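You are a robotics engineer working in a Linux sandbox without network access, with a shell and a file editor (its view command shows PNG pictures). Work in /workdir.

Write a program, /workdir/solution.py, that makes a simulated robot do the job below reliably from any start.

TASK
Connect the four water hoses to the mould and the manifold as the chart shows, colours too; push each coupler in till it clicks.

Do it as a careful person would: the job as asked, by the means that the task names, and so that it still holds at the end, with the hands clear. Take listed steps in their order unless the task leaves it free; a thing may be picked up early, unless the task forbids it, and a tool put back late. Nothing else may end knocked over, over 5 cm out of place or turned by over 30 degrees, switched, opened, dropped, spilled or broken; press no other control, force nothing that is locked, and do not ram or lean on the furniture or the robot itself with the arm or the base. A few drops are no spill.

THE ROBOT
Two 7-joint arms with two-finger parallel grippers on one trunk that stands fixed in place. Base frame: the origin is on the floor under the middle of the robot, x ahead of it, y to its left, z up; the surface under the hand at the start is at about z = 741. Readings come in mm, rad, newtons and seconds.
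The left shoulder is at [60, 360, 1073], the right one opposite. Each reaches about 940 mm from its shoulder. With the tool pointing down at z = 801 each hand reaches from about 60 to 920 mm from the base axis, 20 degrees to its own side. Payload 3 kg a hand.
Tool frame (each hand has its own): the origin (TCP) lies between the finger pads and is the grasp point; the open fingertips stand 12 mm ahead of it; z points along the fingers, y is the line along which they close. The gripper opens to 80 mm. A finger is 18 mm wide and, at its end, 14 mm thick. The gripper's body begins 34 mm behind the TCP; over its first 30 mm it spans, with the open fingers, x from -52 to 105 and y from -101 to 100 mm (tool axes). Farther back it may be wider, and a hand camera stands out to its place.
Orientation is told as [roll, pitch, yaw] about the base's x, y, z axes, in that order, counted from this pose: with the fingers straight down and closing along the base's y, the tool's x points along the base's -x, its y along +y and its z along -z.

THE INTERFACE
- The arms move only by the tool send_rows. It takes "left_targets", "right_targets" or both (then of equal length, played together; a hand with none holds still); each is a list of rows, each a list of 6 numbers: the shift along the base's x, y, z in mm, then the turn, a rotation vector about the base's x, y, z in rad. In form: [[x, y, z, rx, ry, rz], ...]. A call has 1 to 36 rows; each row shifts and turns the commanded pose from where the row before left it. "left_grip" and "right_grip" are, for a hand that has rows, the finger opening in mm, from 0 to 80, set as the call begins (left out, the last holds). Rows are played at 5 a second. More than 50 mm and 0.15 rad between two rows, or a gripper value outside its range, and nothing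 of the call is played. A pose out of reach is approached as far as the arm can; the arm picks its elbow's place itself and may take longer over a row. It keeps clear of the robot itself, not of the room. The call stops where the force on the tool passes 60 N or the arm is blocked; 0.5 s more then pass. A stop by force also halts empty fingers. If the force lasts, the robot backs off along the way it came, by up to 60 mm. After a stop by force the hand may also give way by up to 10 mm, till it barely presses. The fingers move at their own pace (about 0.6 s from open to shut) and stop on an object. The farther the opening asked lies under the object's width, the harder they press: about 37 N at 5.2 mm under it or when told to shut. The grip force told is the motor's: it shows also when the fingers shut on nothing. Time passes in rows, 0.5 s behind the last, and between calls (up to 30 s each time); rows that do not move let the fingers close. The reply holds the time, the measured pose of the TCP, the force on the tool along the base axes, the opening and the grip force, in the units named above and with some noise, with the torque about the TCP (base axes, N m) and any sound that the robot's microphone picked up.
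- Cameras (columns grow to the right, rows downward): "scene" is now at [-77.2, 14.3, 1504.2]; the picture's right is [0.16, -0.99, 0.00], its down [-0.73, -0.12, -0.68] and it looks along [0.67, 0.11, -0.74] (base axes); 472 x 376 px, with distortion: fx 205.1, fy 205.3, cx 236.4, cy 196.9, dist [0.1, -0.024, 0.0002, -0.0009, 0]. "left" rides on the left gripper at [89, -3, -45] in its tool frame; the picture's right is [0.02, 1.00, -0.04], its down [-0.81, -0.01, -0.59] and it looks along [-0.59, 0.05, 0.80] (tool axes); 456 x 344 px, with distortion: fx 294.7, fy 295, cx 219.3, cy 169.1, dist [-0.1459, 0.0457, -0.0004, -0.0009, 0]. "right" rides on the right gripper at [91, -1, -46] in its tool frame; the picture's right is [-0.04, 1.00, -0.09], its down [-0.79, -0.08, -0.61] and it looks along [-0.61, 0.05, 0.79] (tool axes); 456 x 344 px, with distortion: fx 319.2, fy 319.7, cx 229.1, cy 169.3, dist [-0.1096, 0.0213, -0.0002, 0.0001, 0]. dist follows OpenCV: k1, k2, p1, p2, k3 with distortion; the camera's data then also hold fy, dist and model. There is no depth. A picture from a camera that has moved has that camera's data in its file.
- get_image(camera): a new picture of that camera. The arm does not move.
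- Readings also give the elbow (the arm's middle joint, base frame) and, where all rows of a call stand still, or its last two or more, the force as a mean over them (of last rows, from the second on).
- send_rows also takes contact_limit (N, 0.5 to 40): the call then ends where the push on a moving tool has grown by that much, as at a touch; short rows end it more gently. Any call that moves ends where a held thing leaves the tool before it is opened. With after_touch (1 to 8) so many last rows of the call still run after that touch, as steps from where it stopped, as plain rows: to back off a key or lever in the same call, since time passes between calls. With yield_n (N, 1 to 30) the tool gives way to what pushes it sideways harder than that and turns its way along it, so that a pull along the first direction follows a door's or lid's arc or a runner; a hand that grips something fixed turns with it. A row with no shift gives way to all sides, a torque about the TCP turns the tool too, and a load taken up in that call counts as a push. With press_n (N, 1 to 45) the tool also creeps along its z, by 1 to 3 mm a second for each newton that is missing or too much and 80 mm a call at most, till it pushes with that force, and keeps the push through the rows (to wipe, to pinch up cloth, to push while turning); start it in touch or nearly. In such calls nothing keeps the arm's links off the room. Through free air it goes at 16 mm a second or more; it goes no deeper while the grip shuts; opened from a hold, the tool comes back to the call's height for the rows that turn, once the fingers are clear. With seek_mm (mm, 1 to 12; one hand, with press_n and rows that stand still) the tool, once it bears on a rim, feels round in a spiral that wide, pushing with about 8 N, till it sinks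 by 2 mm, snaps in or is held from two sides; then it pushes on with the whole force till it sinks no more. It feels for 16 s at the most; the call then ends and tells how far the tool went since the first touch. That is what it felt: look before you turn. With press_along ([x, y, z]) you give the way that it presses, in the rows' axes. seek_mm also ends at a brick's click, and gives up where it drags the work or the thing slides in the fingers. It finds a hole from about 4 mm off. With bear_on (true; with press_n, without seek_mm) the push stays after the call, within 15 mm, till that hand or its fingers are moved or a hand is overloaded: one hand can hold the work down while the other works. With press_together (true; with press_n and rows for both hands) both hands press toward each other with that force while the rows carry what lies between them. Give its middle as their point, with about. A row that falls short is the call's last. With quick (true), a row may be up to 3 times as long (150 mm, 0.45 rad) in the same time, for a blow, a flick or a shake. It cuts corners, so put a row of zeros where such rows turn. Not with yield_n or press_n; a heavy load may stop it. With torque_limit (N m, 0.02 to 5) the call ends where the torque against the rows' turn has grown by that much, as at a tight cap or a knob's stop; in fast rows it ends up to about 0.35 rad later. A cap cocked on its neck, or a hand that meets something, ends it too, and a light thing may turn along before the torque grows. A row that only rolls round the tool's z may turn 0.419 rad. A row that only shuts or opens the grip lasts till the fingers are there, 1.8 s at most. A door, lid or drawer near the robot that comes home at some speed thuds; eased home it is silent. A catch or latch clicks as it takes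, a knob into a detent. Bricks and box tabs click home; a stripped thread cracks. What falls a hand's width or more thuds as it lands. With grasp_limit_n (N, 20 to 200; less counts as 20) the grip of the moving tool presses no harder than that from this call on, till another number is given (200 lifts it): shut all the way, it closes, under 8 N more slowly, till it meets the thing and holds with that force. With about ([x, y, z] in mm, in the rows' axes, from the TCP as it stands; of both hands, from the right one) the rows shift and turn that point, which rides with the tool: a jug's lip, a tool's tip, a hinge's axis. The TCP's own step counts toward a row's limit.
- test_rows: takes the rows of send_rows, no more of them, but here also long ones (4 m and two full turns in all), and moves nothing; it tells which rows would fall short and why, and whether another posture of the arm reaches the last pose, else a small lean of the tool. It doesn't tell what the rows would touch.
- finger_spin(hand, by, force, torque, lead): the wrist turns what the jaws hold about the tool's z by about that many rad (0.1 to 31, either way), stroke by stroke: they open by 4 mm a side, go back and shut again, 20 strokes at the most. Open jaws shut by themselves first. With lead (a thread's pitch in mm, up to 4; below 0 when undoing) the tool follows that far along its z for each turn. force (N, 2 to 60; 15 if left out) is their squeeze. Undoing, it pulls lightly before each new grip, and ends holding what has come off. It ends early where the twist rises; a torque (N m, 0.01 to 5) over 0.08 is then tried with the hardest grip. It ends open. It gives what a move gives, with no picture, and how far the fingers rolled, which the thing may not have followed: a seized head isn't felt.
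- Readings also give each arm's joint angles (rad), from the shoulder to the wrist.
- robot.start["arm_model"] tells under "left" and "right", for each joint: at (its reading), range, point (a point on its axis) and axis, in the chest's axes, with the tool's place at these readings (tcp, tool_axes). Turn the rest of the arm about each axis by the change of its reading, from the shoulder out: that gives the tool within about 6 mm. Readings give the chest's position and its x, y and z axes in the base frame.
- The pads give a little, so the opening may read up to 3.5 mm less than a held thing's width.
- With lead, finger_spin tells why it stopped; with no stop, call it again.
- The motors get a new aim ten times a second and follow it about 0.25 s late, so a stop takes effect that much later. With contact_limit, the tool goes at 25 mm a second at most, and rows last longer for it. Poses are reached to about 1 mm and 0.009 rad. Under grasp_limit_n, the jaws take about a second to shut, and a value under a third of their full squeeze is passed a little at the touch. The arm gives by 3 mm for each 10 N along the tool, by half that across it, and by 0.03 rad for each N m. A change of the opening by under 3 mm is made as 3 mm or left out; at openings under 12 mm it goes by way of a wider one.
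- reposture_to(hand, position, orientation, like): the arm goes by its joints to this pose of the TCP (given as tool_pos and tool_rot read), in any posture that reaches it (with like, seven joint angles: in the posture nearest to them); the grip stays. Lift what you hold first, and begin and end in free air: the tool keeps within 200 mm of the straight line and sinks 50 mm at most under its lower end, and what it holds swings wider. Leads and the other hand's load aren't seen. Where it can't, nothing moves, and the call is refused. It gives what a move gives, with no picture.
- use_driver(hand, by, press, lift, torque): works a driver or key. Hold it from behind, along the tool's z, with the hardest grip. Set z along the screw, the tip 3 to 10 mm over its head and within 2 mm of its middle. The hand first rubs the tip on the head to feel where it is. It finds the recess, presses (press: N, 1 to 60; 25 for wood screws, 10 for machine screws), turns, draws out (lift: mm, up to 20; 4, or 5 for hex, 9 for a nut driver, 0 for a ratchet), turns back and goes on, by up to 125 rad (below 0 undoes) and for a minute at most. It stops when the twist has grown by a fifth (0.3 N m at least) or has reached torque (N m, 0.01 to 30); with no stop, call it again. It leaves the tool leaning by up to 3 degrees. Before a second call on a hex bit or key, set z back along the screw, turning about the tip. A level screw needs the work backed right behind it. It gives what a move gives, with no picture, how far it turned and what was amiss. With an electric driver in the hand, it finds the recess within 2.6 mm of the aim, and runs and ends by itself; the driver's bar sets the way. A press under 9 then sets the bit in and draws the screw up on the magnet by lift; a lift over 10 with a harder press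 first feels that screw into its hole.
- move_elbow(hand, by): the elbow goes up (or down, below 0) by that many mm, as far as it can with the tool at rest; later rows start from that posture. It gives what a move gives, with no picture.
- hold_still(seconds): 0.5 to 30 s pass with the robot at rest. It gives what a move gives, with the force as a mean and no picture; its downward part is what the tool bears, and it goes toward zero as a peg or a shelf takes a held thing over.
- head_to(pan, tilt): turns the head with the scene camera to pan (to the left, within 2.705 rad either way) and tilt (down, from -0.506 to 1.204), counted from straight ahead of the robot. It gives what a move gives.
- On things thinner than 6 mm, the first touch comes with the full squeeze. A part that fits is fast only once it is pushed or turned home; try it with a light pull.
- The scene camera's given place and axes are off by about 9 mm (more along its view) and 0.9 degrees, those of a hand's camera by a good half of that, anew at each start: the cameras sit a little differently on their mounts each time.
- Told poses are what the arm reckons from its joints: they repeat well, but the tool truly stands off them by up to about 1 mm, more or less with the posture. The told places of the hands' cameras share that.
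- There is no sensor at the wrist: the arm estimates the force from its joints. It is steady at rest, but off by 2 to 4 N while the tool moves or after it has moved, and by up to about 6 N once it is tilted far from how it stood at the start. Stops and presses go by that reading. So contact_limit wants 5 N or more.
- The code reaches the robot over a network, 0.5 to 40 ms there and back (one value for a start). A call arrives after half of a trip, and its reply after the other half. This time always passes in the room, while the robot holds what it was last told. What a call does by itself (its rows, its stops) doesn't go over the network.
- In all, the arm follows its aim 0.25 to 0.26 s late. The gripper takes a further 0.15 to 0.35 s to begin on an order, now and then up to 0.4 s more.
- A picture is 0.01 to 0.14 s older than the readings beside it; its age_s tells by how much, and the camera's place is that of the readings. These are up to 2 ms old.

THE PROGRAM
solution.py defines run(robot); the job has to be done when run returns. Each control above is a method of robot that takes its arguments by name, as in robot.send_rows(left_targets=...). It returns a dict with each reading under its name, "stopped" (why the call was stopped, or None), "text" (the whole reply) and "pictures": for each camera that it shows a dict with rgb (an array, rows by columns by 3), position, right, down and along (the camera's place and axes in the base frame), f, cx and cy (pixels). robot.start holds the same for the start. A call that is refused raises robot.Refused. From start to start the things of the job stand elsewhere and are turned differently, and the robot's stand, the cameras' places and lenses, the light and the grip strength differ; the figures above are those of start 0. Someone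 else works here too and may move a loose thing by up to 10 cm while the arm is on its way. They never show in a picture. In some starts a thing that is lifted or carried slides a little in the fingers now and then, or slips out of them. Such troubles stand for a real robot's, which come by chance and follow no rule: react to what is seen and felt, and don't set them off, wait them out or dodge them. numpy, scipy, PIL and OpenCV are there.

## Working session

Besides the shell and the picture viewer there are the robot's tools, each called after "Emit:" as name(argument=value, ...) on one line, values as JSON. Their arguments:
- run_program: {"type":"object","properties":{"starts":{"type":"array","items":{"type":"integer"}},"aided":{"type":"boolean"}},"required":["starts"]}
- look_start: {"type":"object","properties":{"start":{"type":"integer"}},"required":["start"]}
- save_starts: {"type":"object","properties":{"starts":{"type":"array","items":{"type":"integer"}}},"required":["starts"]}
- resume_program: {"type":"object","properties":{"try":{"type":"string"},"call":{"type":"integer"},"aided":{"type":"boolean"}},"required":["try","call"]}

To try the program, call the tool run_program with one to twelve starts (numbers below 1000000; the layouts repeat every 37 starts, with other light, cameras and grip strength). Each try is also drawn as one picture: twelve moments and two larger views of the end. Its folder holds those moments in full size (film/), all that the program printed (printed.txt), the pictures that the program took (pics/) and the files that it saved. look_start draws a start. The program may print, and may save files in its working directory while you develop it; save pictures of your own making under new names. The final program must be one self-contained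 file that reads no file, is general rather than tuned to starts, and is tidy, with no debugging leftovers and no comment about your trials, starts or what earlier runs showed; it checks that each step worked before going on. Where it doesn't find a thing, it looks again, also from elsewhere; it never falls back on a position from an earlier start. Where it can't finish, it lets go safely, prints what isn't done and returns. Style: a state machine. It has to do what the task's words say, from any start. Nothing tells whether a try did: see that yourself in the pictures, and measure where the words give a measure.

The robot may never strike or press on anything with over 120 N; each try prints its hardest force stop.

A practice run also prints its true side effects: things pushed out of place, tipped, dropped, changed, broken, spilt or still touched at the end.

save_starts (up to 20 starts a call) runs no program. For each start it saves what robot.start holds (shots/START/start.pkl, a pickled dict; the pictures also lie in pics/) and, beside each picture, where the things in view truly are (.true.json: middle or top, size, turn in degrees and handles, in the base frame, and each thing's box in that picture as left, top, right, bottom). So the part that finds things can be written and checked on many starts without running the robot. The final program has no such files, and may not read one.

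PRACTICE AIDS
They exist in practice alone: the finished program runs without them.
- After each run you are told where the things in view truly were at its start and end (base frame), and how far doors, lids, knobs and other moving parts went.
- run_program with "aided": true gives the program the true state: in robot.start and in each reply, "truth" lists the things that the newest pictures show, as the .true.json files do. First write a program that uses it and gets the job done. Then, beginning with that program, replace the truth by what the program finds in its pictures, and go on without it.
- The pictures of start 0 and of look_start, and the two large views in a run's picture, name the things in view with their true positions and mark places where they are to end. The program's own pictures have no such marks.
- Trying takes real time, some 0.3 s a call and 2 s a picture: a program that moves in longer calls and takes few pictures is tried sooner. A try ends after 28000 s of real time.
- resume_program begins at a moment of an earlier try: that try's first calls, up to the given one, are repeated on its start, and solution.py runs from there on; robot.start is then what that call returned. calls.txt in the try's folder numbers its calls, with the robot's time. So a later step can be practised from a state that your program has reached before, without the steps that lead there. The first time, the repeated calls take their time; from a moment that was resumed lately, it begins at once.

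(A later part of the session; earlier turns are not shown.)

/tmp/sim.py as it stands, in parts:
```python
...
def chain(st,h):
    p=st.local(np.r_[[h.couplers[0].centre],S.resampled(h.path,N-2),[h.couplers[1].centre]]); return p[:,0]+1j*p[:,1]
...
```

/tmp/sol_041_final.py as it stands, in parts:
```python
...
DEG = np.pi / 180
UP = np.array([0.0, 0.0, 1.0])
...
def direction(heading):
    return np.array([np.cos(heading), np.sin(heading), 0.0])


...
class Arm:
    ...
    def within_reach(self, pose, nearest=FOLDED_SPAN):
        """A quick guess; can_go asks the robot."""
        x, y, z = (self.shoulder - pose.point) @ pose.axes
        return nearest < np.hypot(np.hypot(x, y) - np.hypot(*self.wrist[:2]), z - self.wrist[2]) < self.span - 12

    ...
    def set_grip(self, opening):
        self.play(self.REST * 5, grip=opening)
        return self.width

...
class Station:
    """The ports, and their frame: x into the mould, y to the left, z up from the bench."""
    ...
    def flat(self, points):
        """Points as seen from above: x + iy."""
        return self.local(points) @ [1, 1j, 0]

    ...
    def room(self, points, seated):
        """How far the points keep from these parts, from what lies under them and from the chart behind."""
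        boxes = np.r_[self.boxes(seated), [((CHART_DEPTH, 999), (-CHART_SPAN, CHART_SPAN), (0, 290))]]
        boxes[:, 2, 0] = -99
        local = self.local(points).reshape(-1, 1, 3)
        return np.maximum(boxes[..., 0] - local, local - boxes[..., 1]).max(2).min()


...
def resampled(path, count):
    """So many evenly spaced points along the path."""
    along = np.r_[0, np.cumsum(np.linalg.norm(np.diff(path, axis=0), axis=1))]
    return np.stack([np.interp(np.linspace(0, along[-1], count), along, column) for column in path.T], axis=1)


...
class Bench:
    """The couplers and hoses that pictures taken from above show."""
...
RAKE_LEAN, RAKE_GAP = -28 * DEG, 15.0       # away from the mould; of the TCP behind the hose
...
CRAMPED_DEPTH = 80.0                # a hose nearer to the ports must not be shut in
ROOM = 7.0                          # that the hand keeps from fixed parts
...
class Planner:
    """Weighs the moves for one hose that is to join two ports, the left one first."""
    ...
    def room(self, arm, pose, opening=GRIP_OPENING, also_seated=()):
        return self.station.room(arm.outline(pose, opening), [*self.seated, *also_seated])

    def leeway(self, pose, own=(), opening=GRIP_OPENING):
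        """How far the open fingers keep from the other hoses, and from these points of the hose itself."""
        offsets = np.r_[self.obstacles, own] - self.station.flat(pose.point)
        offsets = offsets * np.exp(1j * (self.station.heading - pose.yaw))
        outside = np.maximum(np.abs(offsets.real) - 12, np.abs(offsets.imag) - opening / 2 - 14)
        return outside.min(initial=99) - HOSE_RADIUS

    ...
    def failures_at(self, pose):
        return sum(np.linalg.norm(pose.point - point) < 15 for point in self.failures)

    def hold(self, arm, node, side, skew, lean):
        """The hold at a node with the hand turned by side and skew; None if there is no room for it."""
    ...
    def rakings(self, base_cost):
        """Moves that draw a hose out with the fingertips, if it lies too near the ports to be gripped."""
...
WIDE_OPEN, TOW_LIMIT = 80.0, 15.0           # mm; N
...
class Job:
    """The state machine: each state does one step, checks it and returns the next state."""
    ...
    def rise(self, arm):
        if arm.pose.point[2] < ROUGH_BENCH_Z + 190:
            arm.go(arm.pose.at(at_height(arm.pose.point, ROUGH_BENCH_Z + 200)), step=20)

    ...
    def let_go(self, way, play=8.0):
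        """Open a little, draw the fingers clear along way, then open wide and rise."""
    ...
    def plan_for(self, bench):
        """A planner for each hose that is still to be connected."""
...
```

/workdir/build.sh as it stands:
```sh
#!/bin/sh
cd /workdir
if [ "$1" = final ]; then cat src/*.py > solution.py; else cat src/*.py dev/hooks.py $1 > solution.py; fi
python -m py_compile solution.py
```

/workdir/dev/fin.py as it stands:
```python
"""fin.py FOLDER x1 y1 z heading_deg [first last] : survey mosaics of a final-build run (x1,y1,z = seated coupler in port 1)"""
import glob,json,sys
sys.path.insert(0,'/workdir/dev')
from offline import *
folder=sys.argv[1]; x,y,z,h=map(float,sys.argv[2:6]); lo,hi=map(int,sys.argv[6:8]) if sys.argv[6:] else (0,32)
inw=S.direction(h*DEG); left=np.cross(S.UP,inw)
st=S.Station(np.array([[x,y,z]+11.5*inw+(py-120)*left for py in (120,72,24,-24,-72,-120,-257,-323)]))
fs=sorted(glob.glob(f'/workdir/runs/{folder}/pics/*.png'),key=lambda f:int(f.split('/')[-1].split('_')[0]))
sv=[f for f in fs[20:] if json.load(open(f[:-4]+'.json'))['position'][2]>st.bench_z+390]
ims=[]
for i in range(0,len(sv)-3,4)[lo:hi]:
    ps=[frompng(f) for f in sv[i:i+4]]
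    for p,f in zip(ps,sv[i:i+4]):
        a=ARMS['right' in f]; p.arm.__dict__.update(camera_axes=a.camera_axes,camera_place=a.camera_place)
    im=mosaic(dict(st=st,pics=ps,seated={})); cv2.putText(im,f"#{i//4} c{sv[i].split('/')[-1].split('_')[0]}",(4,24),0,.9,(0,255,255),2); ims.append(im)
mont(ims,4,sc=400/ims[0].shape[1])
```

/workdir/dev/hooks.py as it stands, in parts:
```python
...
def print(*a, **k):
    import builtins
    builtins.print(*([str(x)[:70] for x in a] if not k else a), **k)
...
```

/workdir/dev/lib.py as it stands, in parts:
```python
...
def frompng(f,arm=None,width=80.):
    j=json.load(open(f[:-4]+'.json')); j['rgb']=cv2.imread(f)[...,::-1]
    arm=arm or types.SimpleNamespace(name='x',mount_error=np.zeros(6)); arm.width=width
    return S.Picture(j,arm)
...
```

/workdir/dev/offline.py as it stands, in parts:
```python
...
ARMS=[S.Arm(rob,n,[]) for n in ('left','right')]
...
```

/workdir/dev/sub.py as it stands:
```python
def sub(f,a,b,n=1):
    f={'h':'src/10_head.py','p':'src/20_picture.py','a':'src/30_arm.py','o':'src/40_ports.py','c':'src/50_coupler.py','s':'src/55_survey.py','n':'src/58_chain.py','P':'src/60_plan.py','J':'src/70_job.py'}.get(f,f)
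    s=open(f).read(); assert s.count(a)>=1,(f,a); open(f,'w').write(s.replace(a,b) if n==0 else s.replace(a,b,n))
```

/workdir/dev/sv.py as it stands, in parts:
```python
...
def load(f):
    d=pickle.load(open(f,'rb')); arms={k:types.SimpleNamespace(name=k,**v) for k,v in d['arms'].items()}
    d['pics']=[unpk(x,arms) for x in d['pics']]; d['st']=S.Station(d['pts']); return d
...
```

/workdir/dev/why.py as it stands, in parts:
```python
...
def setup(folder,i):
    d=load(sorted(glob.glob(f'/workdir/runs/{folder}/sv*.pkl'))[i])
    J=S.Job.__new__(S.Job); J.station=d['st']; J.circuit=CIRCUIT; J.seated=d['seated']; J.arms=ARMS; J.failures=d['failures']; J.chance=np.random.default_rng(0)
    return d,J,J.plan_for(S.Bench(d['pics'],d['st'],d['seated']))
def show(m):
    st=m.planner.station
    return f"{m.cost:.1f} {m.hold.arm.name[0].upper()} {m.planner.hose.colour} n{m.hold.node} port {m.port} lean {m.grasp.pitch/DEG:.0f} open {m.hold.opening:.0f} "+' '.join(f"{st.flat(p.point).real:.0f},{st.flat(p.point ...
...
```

Emit:
run_program(starts=[517,512,481,488,498,503,486,493,516,482,492,504])

```text
start 517: the program ran to its end; ended at 1103 s after 596 calls; force stops 0; side effects: none; picture: runs/041_start517/film.png
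truly, at the start (base frame, mm): blue water hose middle [627.0, 70.0, 753.0]; blue hose coupler middle [592.0, 282.0, 754.0], turned -3.0 degrees; blue hose coupler middle [751.0, -108.0, 754.0], turned -134.0 degrees; red water hose middle [600.0, 72.0, 750.0]; red hose coupler middle [717.0, 253.0, 754.0], turned -41.0 degrees; red hose coupler middle [598.0, -134.0, 754.0], turned -157.0 degrees; black water hose middle [723.0, 444.0, 750.0]; black hose coupler middle [816.0, 515.0, 754.0], turned -77.0 degrees; black hose coupler middle [836.0, 454.0, 754.0], turned -60.0 degrees; black water hose middle [703.0, -324.0, 750.0]; black hose coupler middle [799.0, -253.0, 754.0], turned -76.0 degrees; black hose coupler middle [825.0, -353.0, 754.0], turned -86.0 degrees
truly, at the end (base frame, mm): blue water hose middle [657.0, 16.0, 776.0]; blue hose coupler middle [751.0, 140.0, 797.0], turned -84.0 degrees; blue hose coupler middle [776.0, -91.0, 797.0], turned -84.0 degrees; red water hose middle [660.0, -69.0, 779.0]; red hose coupler middle [761.0, 45.0, 797.0], turned -84.0 degrees; black water hose middle [631.0, 223.0, 785.0]; black hose coupler middle [735.0, 283.0, 797.0], turned -84.0 degrees; black hose coupler middle [746.0, 188.0, 797.0], turned -84.0 degrees; black water hose middle [642.0, 152.0, 782.0]; black hose coupler middle [740.0, 236.0, 797.0], turned -84.0 degrees; black hose coupler middle [756.0, 93.0, 797.0], turned -84.0 degrees
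All four hoses are connected.

start 512: the program ran to its end; ended at 862 s after 499 calls; force stops 0; side effects: none; picture: runs/041_start512/film.png
truly, at the start (base frame, mm): blue water hose middle [468.0, -3.0, 744.0]; blue hose coupler middle [425.0, 214.0, 748.0], turned 23.0 degrees; blue hose coupler middle [536.0, -212.0, 748.0], turned -149.0 degrees; red water hose middle [306.0, -53.0, 744.0]; red hose coupler middle [421.0, 104.0, 748.0], turned -65.0 degrees; red hose coupler middle [333.0, -259.0, 748.0], turned -162.0 degrees; black water hose middle [634.0, 326.0, 744.0]; black hose coupler middle [759.0, 299.0, 748.0], turned -120.0 degrees; black hose coupler middle [682.0, 218.0, 748.0], turned -131.0 degrees; black water hose middle [300.0, -385.0, 747.0]; black hose coupler middle [403.0, -317.0, 748.0], turned -79.0 degrees; black hose coupler middle [415.0, -433.0, 748.0], turned -82.0 degrees
truly, at the end (base frame, mm): blue water hose middle [462.0, -80.0, 771.0]; blue hose coupler middle [582.0, 21.0, 791.0], turned -97.0 degrees; blue hose coupler middle [554.0, -210.0, 791.0], turned -97.0 degrees; red water hose middle [446.0, -161.0, 773.0]; red hose coupler middle [570.0, -74.0, 791.0], turned -97.0 degrees; red hose coupler middle [546.0, -276.0, 791.0], turned -97.0 degrees; black water hose middle [484.0, 128.0, 782.0]; black hose coupler middle [599.0, 164.0, 791.0], turned -97.0 degrees; black hose coupler middle [587.0, 69.0, 791.0], turned -97.0 degrees; black water hose middle [480.0, 62.0, 781.0]; black hose coupler middle [593.0, 116.0, 791.0], turned -97.0 degrees; black hose coupler middle [576.0, -27.0, 791.0], turned -97.0 degrees
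All four hoses are connected.

start 481: the program ran to its end; ended at 1047 s after 557 calls; force stops 0; side effects: none; picture: runs/041_start481/film.png
truly, at the start (base frame, mm): blue water hose middle [627.0, 68.0, 746.0]; blue hose coupler middle [595.0, 289.0, 749.0], turned 7.0 degrees; blue hose coupler middle [683.0, -149.0, 749.0], turned -164.0 degrees; red water hose middle [623.0, -71.0, 752.0]; red hose coupler middle [649.0, 149.0, 749.0], turned 7.0 degrees; red hose coupler middle [566.0, -288.0, 750.0], turned 165.0 degrees; black water hose middle [605.0, 400.0, 746.0]; black hose coupler middle [704.0, 461.0, 749.0], turned -82.0 degrees; black hose coupler middle [718.0, 402.0, 749.0], turned -64.0 degrees; black water hose middle [531.0, -273.0, 746.0]; black hose coupler middle [649.0, -255.0, 749.0], turned -103.0 degrees; black hose coupler middle [628.0, -343.0, 749.0], turned -103.0 degrees
truly, at the end (base frame, mm): blue water hose middle [578.0, 7.0, 776.0]; blue hose coupler middle [687.0, 123.0, 793.0], turned -90.0 degrees; blue hose coupler middle [686.0, -110.0, 793.0], turned -90.0 degrees; red water hose middle [575.0, -74.0, 772.0]; red hose coupler middle [687.0, 27.0, 793.0], turned -90.0 degrees; red hose coupler middle [686.0, -176.0, 793.0], turned -90.0 degrees; black water hose middle [577.0, 219.0, 782.0]; black hose coupler middle [687.0, 267.0, 793.0], turned -90.0 degrees; black hose coupler middle [687.0, 171.0, 793.0], turned -90.0 degrees; black water hose middle [580.0, 146.0, 779.0]; black hose coupler middle [687.0, 219.0, 793.0], turned -90.0 degrees; black hose coupler middle [687.0, 75.0, 793.0], turned -90.0 degrees
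All four hoses are connected.

start 488: the program ran to its end; ended at 1191 s after 662 calls; force stops 0; side effects: none; picture: runs/041_start488/film.png
truly, at the start (base frame, mm): blue water hose middle [752.0, 155.0, 751.0]; blue hose coupler middle [699.0, 359.0, 753.0], turned 35.0 degrees; blue hose coupler middle [673.0, -36.0, 753.0], turned 131.0 degrees; red water hose middle [498.0, 108.0, 748.0]; red hose coupler middle [538.0, 321.0, 753.0], turned -19.0 degrees; red hose coupler middle [552.0, -100.0, 753.0], turned -152.0 degrees; black water hose middle [700.0, 344.0, 749.0]; black hose coupler middle [800.0, 411.0, 753.0], turned -79.0 degrees; black hose coupler middle [818.0, 322.0, 753.0], turned -79.0 degrees; black water hose middle [732.0, -273.0, 749.0]; black hose coupler middle [858.0, -289.0, 753.0], turned -116.0 degrees; black hose coupler middle [800.0, -363.0, 753.0], turned -117.0 degrees
truly, at the end (base frame, mm): blue water hose middle [662.0, -19.0, 775.0]; blue hose coupler middle [772.0, 95.0, 796.0], turned -91.0 degrees; blue hose coupler middle [766.0, -138.0, 796.0], turned -91.0 degrees; red water hose middle [654.0, -100.0, 778.0]; red hose coupler middle [769.0, -1.0, 796.0], turned -91.0 degrees; red hose coupler middle [764.0, -204.0, 796.0], turned -91.0 degrees; black water hose middle [665.0, 193.0, 783.0]; black hose coupler middle [775.0, 239.0, 796.0], turned -91.0 degrees; black hose coupler middle [773.0, 143.0, 796.0], turned -91.0 degrees; black water hose middle [666.0, 121.0, 781.0]; black hose coupler middle [774.0, 191.0, 796.0], turned -91.0 degrees; black hose coupler middle [770.0, 47.0, 796.0], turned -91.0 degrees
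All four hoses are connected.

start 498: the program ran to its end; ended at 923 s after 504 calls; force stops 0; side effects: none; picture: runs/041_start498/film.png
truly, at the start (base frame, mm): blue water hose middle [618.0, -22.0, 748.0]; blue hose coupler middle [688.0, 176.0, 751.0], turned -33.0 degrees; blue hose coupler middle [681.0, -217.0, 751.0], turned -141.0 degrees; red water hose middle [519.0, -11.0, 748.0]; red hose coupler middle [519.0, 213.0, 751.0], turned -3.0 degrees; red hose coupler middle [559.0, -230.0, 751.0], turned -164.0 degrees; black water hose middle [711.0, 287.0, 748.0]; black hose coupler middle [808.0, 359.0, 751.0], turned -72.0 degrees; black hose coupler middle [818.0, 301.0, 751.0], turned -56.0 degrees; black water hose middle [765.0, -422.0, 748.0]; black hose coupler middle [851.0, -337.0, 751.0], turned -66.0 degrees; black hose coupler middle [889.0, -438.0, 751.0], turned -78.0 degrees
truly, at the end (base frame, mm): blue water hose middle [652.0, -99.0, 774.0]; blue hose coupler middle [750.0, 25.0, 795.0], turned -86.0 degrees; red water hose middle [653.0, -180.0, 777.0]; black water hose middle [634.0, 112.0, 782.0]; black hose coupler middle [740.0, 169.0, 795.0], turned -86.0 degrees; black hose coupler middle [747.0, 73.0, 795.0], turned -86.0 degrees; black water hose middle [642.0, 41.0, 780.0]; black hose coupler middle [743.0, 121.0, 795.0], turned -86.0 degrees; black hose coupler middle [754.0, -22.0, 795.0], turned -86.0 degrees
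All four hoses are connected.

start 503: the program ran to its end; ended at 1090 s after 562 calls; force stops 0; side effects: none; picture: runs/041_start503/film.png
truly, at the start (base frame, mm): blue water hose middle [639.0, 29.0, 735.0]; blue hose coupler middle [606.0, 234.0, 739.0], turned 38.0 degrees; blue hose coupler middle [702.0, -168.0, 739.0], turned -137.0 degrees; red water hose middle [582.0, 62.0, 738.0]; red hose coupler middle [500.0, 264.0, 739.0], turned 29.0 degrees; red hose coupler middle [546.0, -133.0, 739.0], turned 133.0 degrees; black water hose middle [542.0, 286.0, 742.0]; black hose coupler middle [640.0, 351.0, 739.0], turned -76.0 degrees; black hose coupler middle [661.0, 265.0, 739.0], turned -84.0 degrees; black water hose middle [709.0, -336.0, 736.0]; black hose coupler middle [784.0, -238.0, 739.0], turned -64.0 degrees; black hose coupler middle [840.0, -359.0, 739.0], turned -81.0 degrees
truly, at the end (base frame, mm): blue water hose middle [603.0, -4.0, 763.0]; red water hose middle [600.0, -85.0, 766.0]; red hose coupler middle [715.0, -183.0, 782.0], turned -89.0 degrees; black water hose middle [595.0, 208.0, 775.0]; black hose coupler middle [704.0, 259.0, 782.0], turned -89.0 degrees; black water hose middle [600.0, 136.0, 770.0]; black hose coupler middle [705.0, 211.0, 782.0], turned -89.0 degrees
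All four hoses are connected.

start 486: the program ran to its end; ended at 872 s after 481 calls; force stops 0; side effects: none; picture: runs/041_start486/film.png
truly, at the start (base frame, mm): blue water hose middle [606.0, 8.0, 746.0]; blue hose coupler middle [593.0, 232.0, 750.0], turned 8.0 degrees; blue hose coupler middle [588.0, -215.0, 750.0], turned 167.0 degrees; red water hose middle [444.0, 54.0, 746.0]; red hose coupler middle [470.0, 271.0, 750.0], turned -14.0 degrees; red hose coupler middle [504.0, -153.0, 750.0], turned -149.0 degrees; black water hose middle [595.0, 383.0, 747.0]; black hose coupler middle [709.0, 365.0, 750.0], turned -118.0 degrees; black hose coupler middle [683.0, 311.0, 750.0], turned -107.0 degrees; black water hose middle [653.0, -466.0, 747.0]; black hose coupler middle [663.0, -346.0, 750.0], turned -22.0 degrees; black hose coupler middle [713.0, -376.0, 750.0], turned -9.0 degrees
truly, at the end (base frame, mm): blue water hose middle [582.0, -39.0, 774.0]; blue hose coupler middle [693.0, 74.0, 793.0], turned -92.0 degrees; blue hose coupler middle [686.0, -159.0, 793.0], turned -92.0 degrees; red water hose middle [574.0, -121.0, 777.0]; red hose coupler middle [690.0, -22.0, 793.0], turned -92.0 degrees; red hose coupler middle [684.0, -225.0, 793.0], turned -92.0 degrees; black water hose middle [586.0, 173.0, 781.0]; black hose coupler middle [697.0, 218.0, 793.0], turned -92.0 degrees; black hose coupler middle [695.0, 122.0, 793.0], turned -92.0 degrees; black water hose middle [587.0, 100.0, 779.0]; black hose coupler middle [696.0, 170.0, 793.0], turned -92.0 degrees; black hose coupler middle [692.0, 26.0, 793.0], turned -92.0 degrees
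All four hoses are connected.

start 493: the program ran to its end; ended at 1084 s after 611 calls; force stops 0; side effects: none; picture: runs/041_start493/film.png
truly, at the start (base frame, mm): blue water hose middle [500.0, 22.0, 741.0]; blue hose coupler middle [578.0, 223.0, 745.0], turned -37.0 degrees; blue hose coupler middle [508.0, -196.0, 745.0], turned -172.0 degrees; red water hose middle [542.0, 62.0, 744.0]; red hose coupler middle [423.0, 251.0, 745.0], turned 35.0 degrees; red hose coupler middle [610.0, -144.0, 745.0], turned 178.0 degrees; black water hose middle [579.0, 304.0, 741.0]; black hose coupler middle [629.0, 408.0, 745.0], turned -47.0 degrees; black hose coupler middle [689.0, 351.0, 745.0], turned -48.0 degrees; black water hose middle [590.0, -301.0, 741.0]; black hose coupler middle [710.0, -236.0, 745.0], turned -82.0 degrees; black hose coupler middle [677.0, -408.0, 745.0], turned -123.0 degrees
truly, at the end (base frame, mm): blue water hose middle [544.0, -18.0, 773.0]; blue hose coupler middle [642.0, 108.0, 788.0], turned -85.0 degrees; red water hose middle [548.0, -99.0, 769.0]; red hose coupler middle [650.0, 12.0, 788.0], turned -85.0 degrees; red hose coupler middle [668.0, -190.0, 788.0], turned -85.0 degrees; black water hose middle [524.0, 192.0, 777.0]; black hose coupler middle [629.0, 251.0, 788.0], turned -85.0 degrees; black hose coupler middle [637.0, 155.0, 788.0], turned -85.0 degrees; black water hose middle [533.0, 121.0, 775.0]; black hose coupler middle [633.0, 203.0, 788.0], turned -85.0 degrees
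Setback: the fingers closed to 36.0 mm
All four hoses are connected.

start 516: the program ran to its end; ended at 1227 s after 632 calls; force stops 0; side effects: none; picture: runs/041_start516/film.png
truly, at the start (base frame, mm): blue water hose middle [699.0, 139.0, 740.0]; blue hose coupler middle [611.0, 337.0, 744.0], turned 43.0 degrees; blue hose coupler middle [717.0, -82.0, 740.0], turned 176.0 degrees; red water hose middle [530.0, -61.0, 736.0]; red hose coupler middle [525.0, 162.0, 740.0], turned 10.0 degrees; red hose coupler middle [487.0, -279.0, 740.0], turned 159.0 degrees; black water hose middle [654.0, 323.0, 737.0]; black hose coupler middle [773.0, 321.0, 740.0], turned -113.0 degrees; black hose coupler middle [738.0, 238.0, 740.0], turned -115.0 degrees; black water hose middle [582.0, -249.0, 737.0]; black hose coupler middle [713.0, -202.0, 740.0], turned -89.0 degrees; black hose coupler middle [648.0, -368.0, 740.0], turned -129.0 degrees
truly, at the end (base frame, mm): blue water hose middle [641.0, -60.0, 767.0]; blue hose coupler middle [753.0, 50.0, 783.0], turned -93.0 degrees; blue hose coupler middle [743.0, -182.0, 783.0], turned -93.0 degrees; red water hose middle [633.0, -143.0, 763.0]; red hose coupler middle [749.0, -45.0, 783.0], turned -93.0 degrees; red hose coupler middle [740.0, -248.0, 783.0], turned -93.0 degrees; black water hose middle [648.0, 150.0, 772.0]; black hose coupler middle [760.0, 194.0, 783.0], turned -93.0 degrees; black hose coupler middle [756.0, 98.0, 783.0], turned -93.0 degrees; black water hose middle [648.0, 78.0, 770.0]; black hose coupler middle [758.0, 146.0, 783.0], turned -93.0 degrees; black hose coupler middle [751.0, 3.0, 783.0], turned -93.0 degrees
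Setback: the left hand did not arrive (stopped in row 17 (left hand): the force on the tool changed by as much as was asked; the commanded pose now lies on the row's line, as far along as the tool got)
All four hoses are connected.

start 482: the program ran to its end; ended at 1190 s after 609 calls; force stops 0; side effects: none; picture: runs/041_start482/film.png
truly, at the start (base frame, mm): blue water hose middle [487.0, -63.0, 747.0]; blue hose coupler middle [568.0, 119.0, 751.0], turned -47.0 degrees; blue hose coupler middle [562.0, -252.0, 751.0], turned -139.0 degrees; red water hose middle [468.0, -172.0, 747.0]; red hose coupler middle [418.0, 42.0, 751.0], turned 8.0 degrees; red hose coupler middle [577.0, -363.0, 751.0], turned -148.0 degrees; black water hose middle [604.0, 341.0, 748.0]; black hose coupler middle [714.0, 400.0, 751.0], turned -83.0 degrees; black hose coupler middle [714.0, 298.0, 751.0], turned -86.0 degrees; black water hose middle [538.0, -359.0, 757.0]; black hose coupler middle [628.0, -281.0, 751.0], turned -69.0 degrees; black hose coupler middle [654.0, -362.0, 751.0], turned -68.0 degrees
truly, at the end (base frame, mm): blue water hose middle [529.0, -101.0, 778.0]; blue hose coupler middle [635.0, 17.0, 794.0], turned -89.0 degrees; blue hose coupler middle [639.0, -216.0, 794.0], turned -89.0 degrees; red water hose middle [527.0, -181.0, 772.0]; red hose coupler middle [637.0, -79.0, 794.0], turned -89.0 degrees; red hose coupler middle [640.0, -282.0, 794.0], turned -89.0 degrees; black water hose middle [523.0, 110.0, 786.0]; black hose coupler middle [633.0, 161.0, 794.0], turned -89.0 degrees; black hose coupler middle [634.0, 65.0, 794.0], turned -89.0 degrees; black water hose middle [528.0, 44.0, 788.0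]; black hose coupler middle [633.0, 113.0, 794.0], turned -89.0 degrees; black hose coupler middle [636.0, -31.0, 794.0], turned -89.0 degrees
All four hoses are connected.

start 492: the program ran to its end; ended at 1104 s after 579 calls; force stops 0; side effects: none; picture: runs/041_start492/film.png
truly, at the start (base frame, mm): blue water hose middle [629.0, 12.0, 749.0]; blue hose coupler middle [616.0, 233.0, 752.0], turned 0.0 degrees; blue hose coupler middle [703.0, -194.0, 751.0], turned -149.0 degrees; red water hose middle [473.0, -9.0, 747.0]; red hose coupler middle [519.0, 201.0, 751.0], turned -26.0 degrees; red hose coupler middle [533.0, -214.0, 751.0], turned -148.0 degrees; black water hose middle [618.0, 234.0, 747.0]; black hose coupler middle [680.0, 336.0, 751.0], turned -53.0 degrees; black hose coupler middle [734.0, 263.0, 751.0], turned -53.0 degrees; black water hose middle [695.0, -550.0, 747.0]; black hose coupler middle [757.0, -460.0, 751.0], turned -59.0 degrees; black hose coupler middle [798.0, -495.0, 751.0], turned -41.0 degrees
truly, at the end (base frame, mm): blue water hose middle [616.0, -143.0, 773.0]; blue hose coupler middle [719.0, -24.0, 794.0], turned -88.0 degrees; blue hose coupler middle [726.0, -257.0, 794.0], turned -88.0 degrees; red water hose middle [613.0, -226.0, 776.0]; red hose coupler middle [722.0, -120.0, 794.0], turned -88.0 degrees; red hose coupler middle [728.0, -323.0, 794.0], turned -88.0 degrees; black water hose middle [607.0, 68.0, 782.0]; black hose coupler middle [715.0, 120.0, 794.0], turned -88.0 degrees; black hose coupler middle [718.0, 24.0, 794.0], turned -88.0 degrees; black water hose middle [612.0, -4.0, 780.0]; black hose coupler middle [716.0, 72.0, 794.0], turned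 -88.0 degrees; black hose coupler middle [721.0, -72.0, 794.0], turned -88.0 degrees
Setback: the right hand did not arrive (stopped in row 5 (right hand): the held thing left the tool; the commanded pose is now the measured one)
All four hoses are connected.

start 504: the program ran to its end; ended at 1266 s after 642 calls; force stops 0; side effects: none; picture: runs/041_start504/film.png
truly, at the start (base frame, mm): blue water hose middle [710.0, 128.0, 739.0]; blue hose coupler middle [706.0, 348.0, 742.0], turned 6.0 degrees; blue hose coupler middle [613.0, -47.0, 742.0], turned 115.0 degrees; red water hose middle [620.0, 116.0, 745.0]; red hose coupler middle [513.0, 303.0, 743.0], turned 51.0 degrees; red hose coupler middle [639.0, -100.0, 744.0], turned 166.0 degrees; black water hose middle [528.0, 296.0, 739.0]; black hose coupler middle [622.0, 345.0, 742.0], turned -88.0 degrees; black hose coupler middle [643.0, 312.0, 742.0], turned -61.0 degrees; black water hose middle [537.0, -247.0, 739.0]; black hose coupler middle [656.0, -185.0, 742.0], turned -85.0 degrees; black hose coupler middle [632.0, -334.0, 742.0], turned -106.0 degrees
truly, at the end (base frame, mm): blue water hose middle [609.0, 56.0, 765.0]; blue hose coupler middle [710.0, 178.0, 786.0], turned -87.0 degrees; red water hose middle [608.0, -25.0, 768.0]; red hose coupler middle [715.0, 82.0, 786.0], turned -87.0 degrees; red hose coupler middle [725.0, -120.0, 786.0], turned -87.0 degrees; black water hose middle [596.0, 268.0, 774.0]; black hose coupler middle [703.0, 322.0, 786.0], turned -87.0 degrees; black hose coupler middle [708.0, 226.0, 786.0], turned -87.0 degrees; black water hose middle [603.0, 197.0, 771.0]; black hose coupler middle [706.0, 274.0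, 786.0], turned -87.0 degrees
Setback: the right hand did not arrive (stopped in row 16 (right hand): the force on the tool changed by as much as was asked; the commanded pose now lies on the row's line, as far along as the tool got)
Setback: the left hand did not arrive (stopped in row 16 (left hand): the force on the tool changed by as much as was asked; the commanded pose now lies on the row's line, as far along as the tool got)
All four hoses are connected.
```

```bash
cd /workdir && cat > dev/ends.py <<'EOF'
"""ends.py RUN starts... : last survey's two middle views"""
import sys,glob,json
from PIL import Image,ImageDraw
run,*ss=sys.argv[1:]
W=Image.new('RGB',(380*4,240*((len(ss)+1)//2)))
for i,s in enumerate(ss):
    fs=sorted(glob.glob(f'/workdir/runs/{run}_start{s}/pics/*.png'),key=lambda f:int(f.split('/')[-1].split('_')[0]))[-4:]
    fs.sort(key=lambda f:-json.load(open(f[:-4]+'.json'))['position'][1])
    for k,f in enumerate(fs[1:3]):
        im=Image.open(f).crop((0,0,456,288)).resize((380,240)); ImageDraw.Draw(im).text((4,225),s,fill=(255,255,0)); W.paste(im,(380*(2*(i%2)+k),240*(i//2)))
W.save('/workdir/v/e.png')
EOF
python dev/ends.py 041 517 498 503 493 504 516; python dev/fin.py 041_start504 703 322 786 3 0 8
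```

```text
(no output)
```

View /workdir/v/e.png

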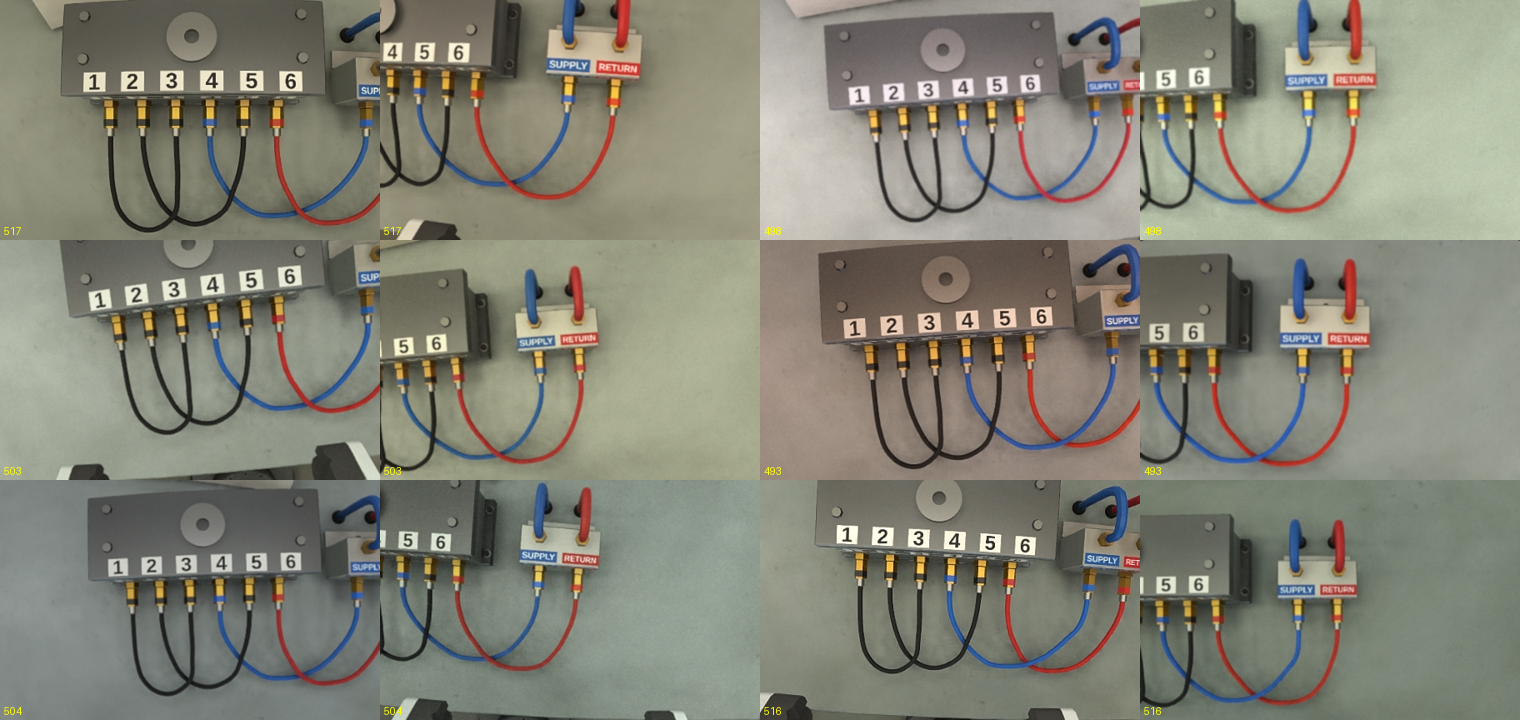

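View /workdir/v/m.png

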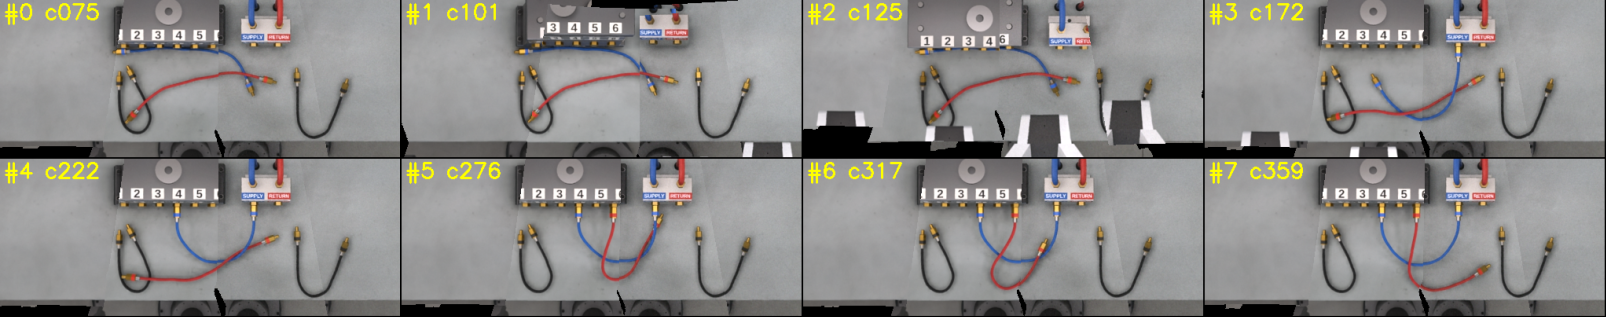

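```bash
cd /workdir && cat > dev/rk.py <<'EOF'
import sys; sys.path.insert(0,'/workdir/dev')
from why import *
import json
def final(folder,x,y,z,h,k):
    inw=S.direction(h*DEG); left=np.cross(S.UP,inw)
    st=S.Station(np.array([[x,y,z]+11.5*inw+(py-120)*left for py in (120,72,24,-24,-72,-120,-257,-323)]))
    fs=sorted(glob.glob(f'/workdir/runs/{folder}/pics/*.png'),key=lambda f:int(f.split('/')[-1].split('_')[0]))
    sv=[f for f in fs[20:] if json.load(open(f[:-4]+'.json'))['position'][2]>st.bench_z+390][4*k:4*k+4]
    ps=[frompng(f) for f in sv]
    for p,f in zip(ps,sv):
        a=ARMS['right' in f]; p.arm.__dict__.update(camera_axes=a.camera_axes,camera_place=a.camera_place)
    J=S.Job.__new__(S.Job); J.station=st; J.circuit=CIRCUIT; J.seated={}; J.arms=ARMS; J.failures=[]; J.chance=np.random.default_rng(0)
    return J.plan_for(S.Bench(ps,st,J.seated))
cases=[('504',final('041_start504',703,322,786,3,0))]+[(f,setup(f,0)[2]) for f in ('032_start25','032_start62','040_start358','040_start72','040_start407')]
for tag,Ps in cases:
    P=min(Ps,key=S.Planner.place_in_line); ms=sorted(P.rakings(.4),key=lambda m:m.cost); print(tag,P.hose.colour,len(ms))
    for m in ms[:3]:
        p=P.station.flat(S.resampled(P.hose.path,300))-P.station.flat(m.grasp.point); n=m.hold.node
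        print('   ',show(m),'angle %.0f'%np.degrees(np.angle((P.chain[n+1]-P.chain[n-1])**2*-1)/2),'gap %.1f'%-p[np.abs(p.imag)<14].real.max(),'others %.0f'%P.leeway(m.grasp,opening=0))
EOF
OMP_NUM_THREADS=1 python dev/rk.py; PYTHONPATH=dev python - <<'EOF'
from sub import sub
sub('P','''        station = self.station
        if self.hose.anchor is not None or self.is_free_u or self.depth > CRAMPED_DEPTH:''','''        station, path = self.station, self.station.flat(resampled(self.hose.path, 200))
        if self.hose.anchor is not None or self.is_free_u or self.depth > CRAMPED_DEPTH:''')
sub('P','''            start = self.chain[node] + RAKE_GAP
''','''            offsets = path - self.chain[node]
            start = self.chain[node] + offsets[np.abs(offsets.imag) < RAKE_WIDTH / 2].real.max() + RAKE_GAP
''')
sub('P','''RAKE_LEAN, RAKE_GAP = -28 * DEG, 15.0       # away from the mould; of the TCP behind the hose''','''RAKE_LEAN, RAKE_GAP, RAKE_WIDTH = -28 * DEG, 14.0, 32.0     # away from the mould; behind the hose; of the shut fingers''')
sub('P','''            failures = self.failures_at(pose)
            if failures < 2 and arm.within_reach(pose) and self.room(arm, pose, 0) > ROOM:
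''','''            failures, is_free = self.failures_at(pose), self.leeway(pose, opening=0) > -2
            if is_free and failures < 2 and arm.within_reach(pose) and self.room(arm, pose, 0) > ROOM:
''')
sub('J','''        if trail:
            self.let_go(40 * UP)
        self.rise(arm)
''','''        if trail:
            self.let_go(40 * UP)
        else:
            self.rise(arm)
            arm.set_grip(WIDE_OPEN)
''')
sub('J','"""Lay what the hand holds on free bench, and raise the hand."""','"""Lay what the hand holds on free bench, and end with the hand raised and open."""')
EOF
./build.sh final; awk 'length>120' src/*.py; echo; OMP_NUM_THREADS=1 python dev/rk.py
```

```text
504 blue 4
    2.1 R blue n12 port None lean -28 open 0 -55,-221@-180 -130,-221@-180 angle -56 gap -3.3 others 12
    2.1 L blue n12 port None lean -28 open 0 -55,-221@180 -130,-221@180 angle -56 gap -3.3 others 12
    2.3 L blue n11 port None lean -28 open 0 -30,-200@180 -130,-200@180 angle -41 gap 6.3 others 37
032_start25 blue 6
    2.2 L blue n8 port None lean -28 open 0 -30,-43@180 -130,-43@180 angle -7 gap 12.0 others 95
    2.2 L blue n7 port None lean -28 open 0 -31,-75@180 -130,-75@180 angle 2 gap 14.1 others 95
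    2.2 R blue n7 port None lean -28 open 0 -31,-75@-180 -130,-75@-180 angle 2 gap 14.1 others 95
032_start62 blue 6
    2.2 L blue n8 port None lean -28 open 0 -30,-42@180 -130,-42@180 angle -8 gap 11.8 others 95
    2.2 L blue n7 port None lean -28 open 0 -31,-75@180 -130,-75@180 angle 2 gap 14.6 others 95
    2.2 R blue n7 port None lean -28 open 0 -31,-75@-180 -130,-75@-180 angle 2 gap 14.6 others 95
040_start358 blue 6
    2.2 L blue n8 port None lean -28 open 0 -28,-42@180 -130,-42@180 angle -7 gap 12.4 others 95
    2.2 L blue n7 port None lean -28 open 0 -28,-75@180 -130,-75@180 angle 1 gap 14.4 others 95
    2.2 R blue n7 port None lean -28 open 0 -28,-75@-180 -130,-75@-180 angle 1 gap 14.4 others 95
040_start72 blue 6
    2.0 L blue n10 port None lean -28 open 0 -68,163@180 -130,163@180 angle 29 gap 7.8 others -9
    2.1 L blue n9 port None lean -28 open 0 -55,134@180 -130,134@180 angle 19 gap 12.0 others 6
    2.2 L blue n8 port None lean -28 open 0 -47,102@180 -130,102@180 angle 16 gap 10.5 others 32
040_start407 blue 20
    2.0 L blue n12 port None lean -28 open 0 -82,77@180 -130,77@180 angle 7 gap 13.0 others 41
    2.0 L blue n11 port None lean -28 open 0 -76,45@180 -130,45@180 angle 8 gap 13.3 others 9
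    2.0 L blue n10 port None lean -28 open 0 -73,12@180 -130,12@180 angle 2 gap 15.0 others -6

504 blue 4
    2.2 R blue n12 port None lean -28 open 0 -36,-221@-180 -130,-221@-180 angle -56 gap 15.4 others 31
    2.2 L blue n12 port None lean -28 open 0 -36,-221@180 -130,-221@180 angle -56 gap 15.4 others 31
    2.3 L blue n11 port None lean -28 open 0 -21,-200@180 -130,-200@180 angle -41 gap 14.8 others 45
032_start25 blue 6
    2.2 L blue n7 port None lean -28 open 0 -31,-75@180 -130,-75@180 angle 2 gap 14.1 others 95
    2.2 R blue n7 port None lean -28 open 0 -31,-75@-180 -130,-75@-180 angle 2 gap 14.1 others 95
    2.2 L blue n8 port None lean -28 open 0 -28,-43@180 -130,-43@180 angle -7 gap 14.5 others 95
032_start62 blue 6
    2.2 L blue n7 port None lean -28 open 0 -31,-75@180 -130,-75@180 angle 2 gap 14.1 others 95
    2.2 R blue n7 port None lean -28 open 0 -31,-75@-180 -130,-75@-180 angle 2 gap 14.1 others 95
    2.2 L blue n8 port None lean -28 open 0 -27,-42@180 -130,-42@180 angle -8 gap 14.6 others 95
040_start358 blue 6
    2.2 L blue n7 port None lean -28 open 0 -29,-75@180 -130,-75@180 angle 1 gap 14.1 others 95
    2.2 R blue n7 port None lean -28 open 0 -29,-75@-180 -130,-75@-180 angle 1 gap 14.1 others 95
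    2.2 L blue n8 port None lean -28 open 0 -26,-42@180 -130,-42@180 angle -7 gap 14.5 others 95
040_start72 blue 5
    2.1 L blue n9 port None lean -28 open 0 -52,134@180 -130,134@180 angle 19 gap 14.3 others 6
    2.2 L blue n8 port None lean -28 open 0 -43,102@180 -130,102@180 angle 16 gap 14.3 others 32
    2.2 L blue n7 port None lean -28 open 0 -34,72@180 -130,72@180 angle 17 gap 14.3 others 63
040_start407 blue 14
    2.0 L blue n12 port None lean -28 open 0 -81,77@180 -130,77@180 angle 7 gap 14.3 others 41
    2.0 L blue n11 port None lean -28 open 0 -75,45@180 -130,45@180 angle 8 gap 14.2 others 9
    2.0 L blue n9 port None lean -28 open 0 -74,-20@180 -130,-20@180 angle 1 gap 14.0 others -1
```

```bash
cd /workdir && grep -c "dev hooks" solution.py; cp solution.py /tmp/sol_042_final.py; rm -rf /tmp/src_042; cp -r src /tmp/src_042; python -c "print([s%37 for s in (615,627,617,594,595,596,600,601,602,605,606,607)])"
```

```text
0
[23, 35, 25, 2, 3, 4, 8, 9, 10, 13, 14, 15]
```

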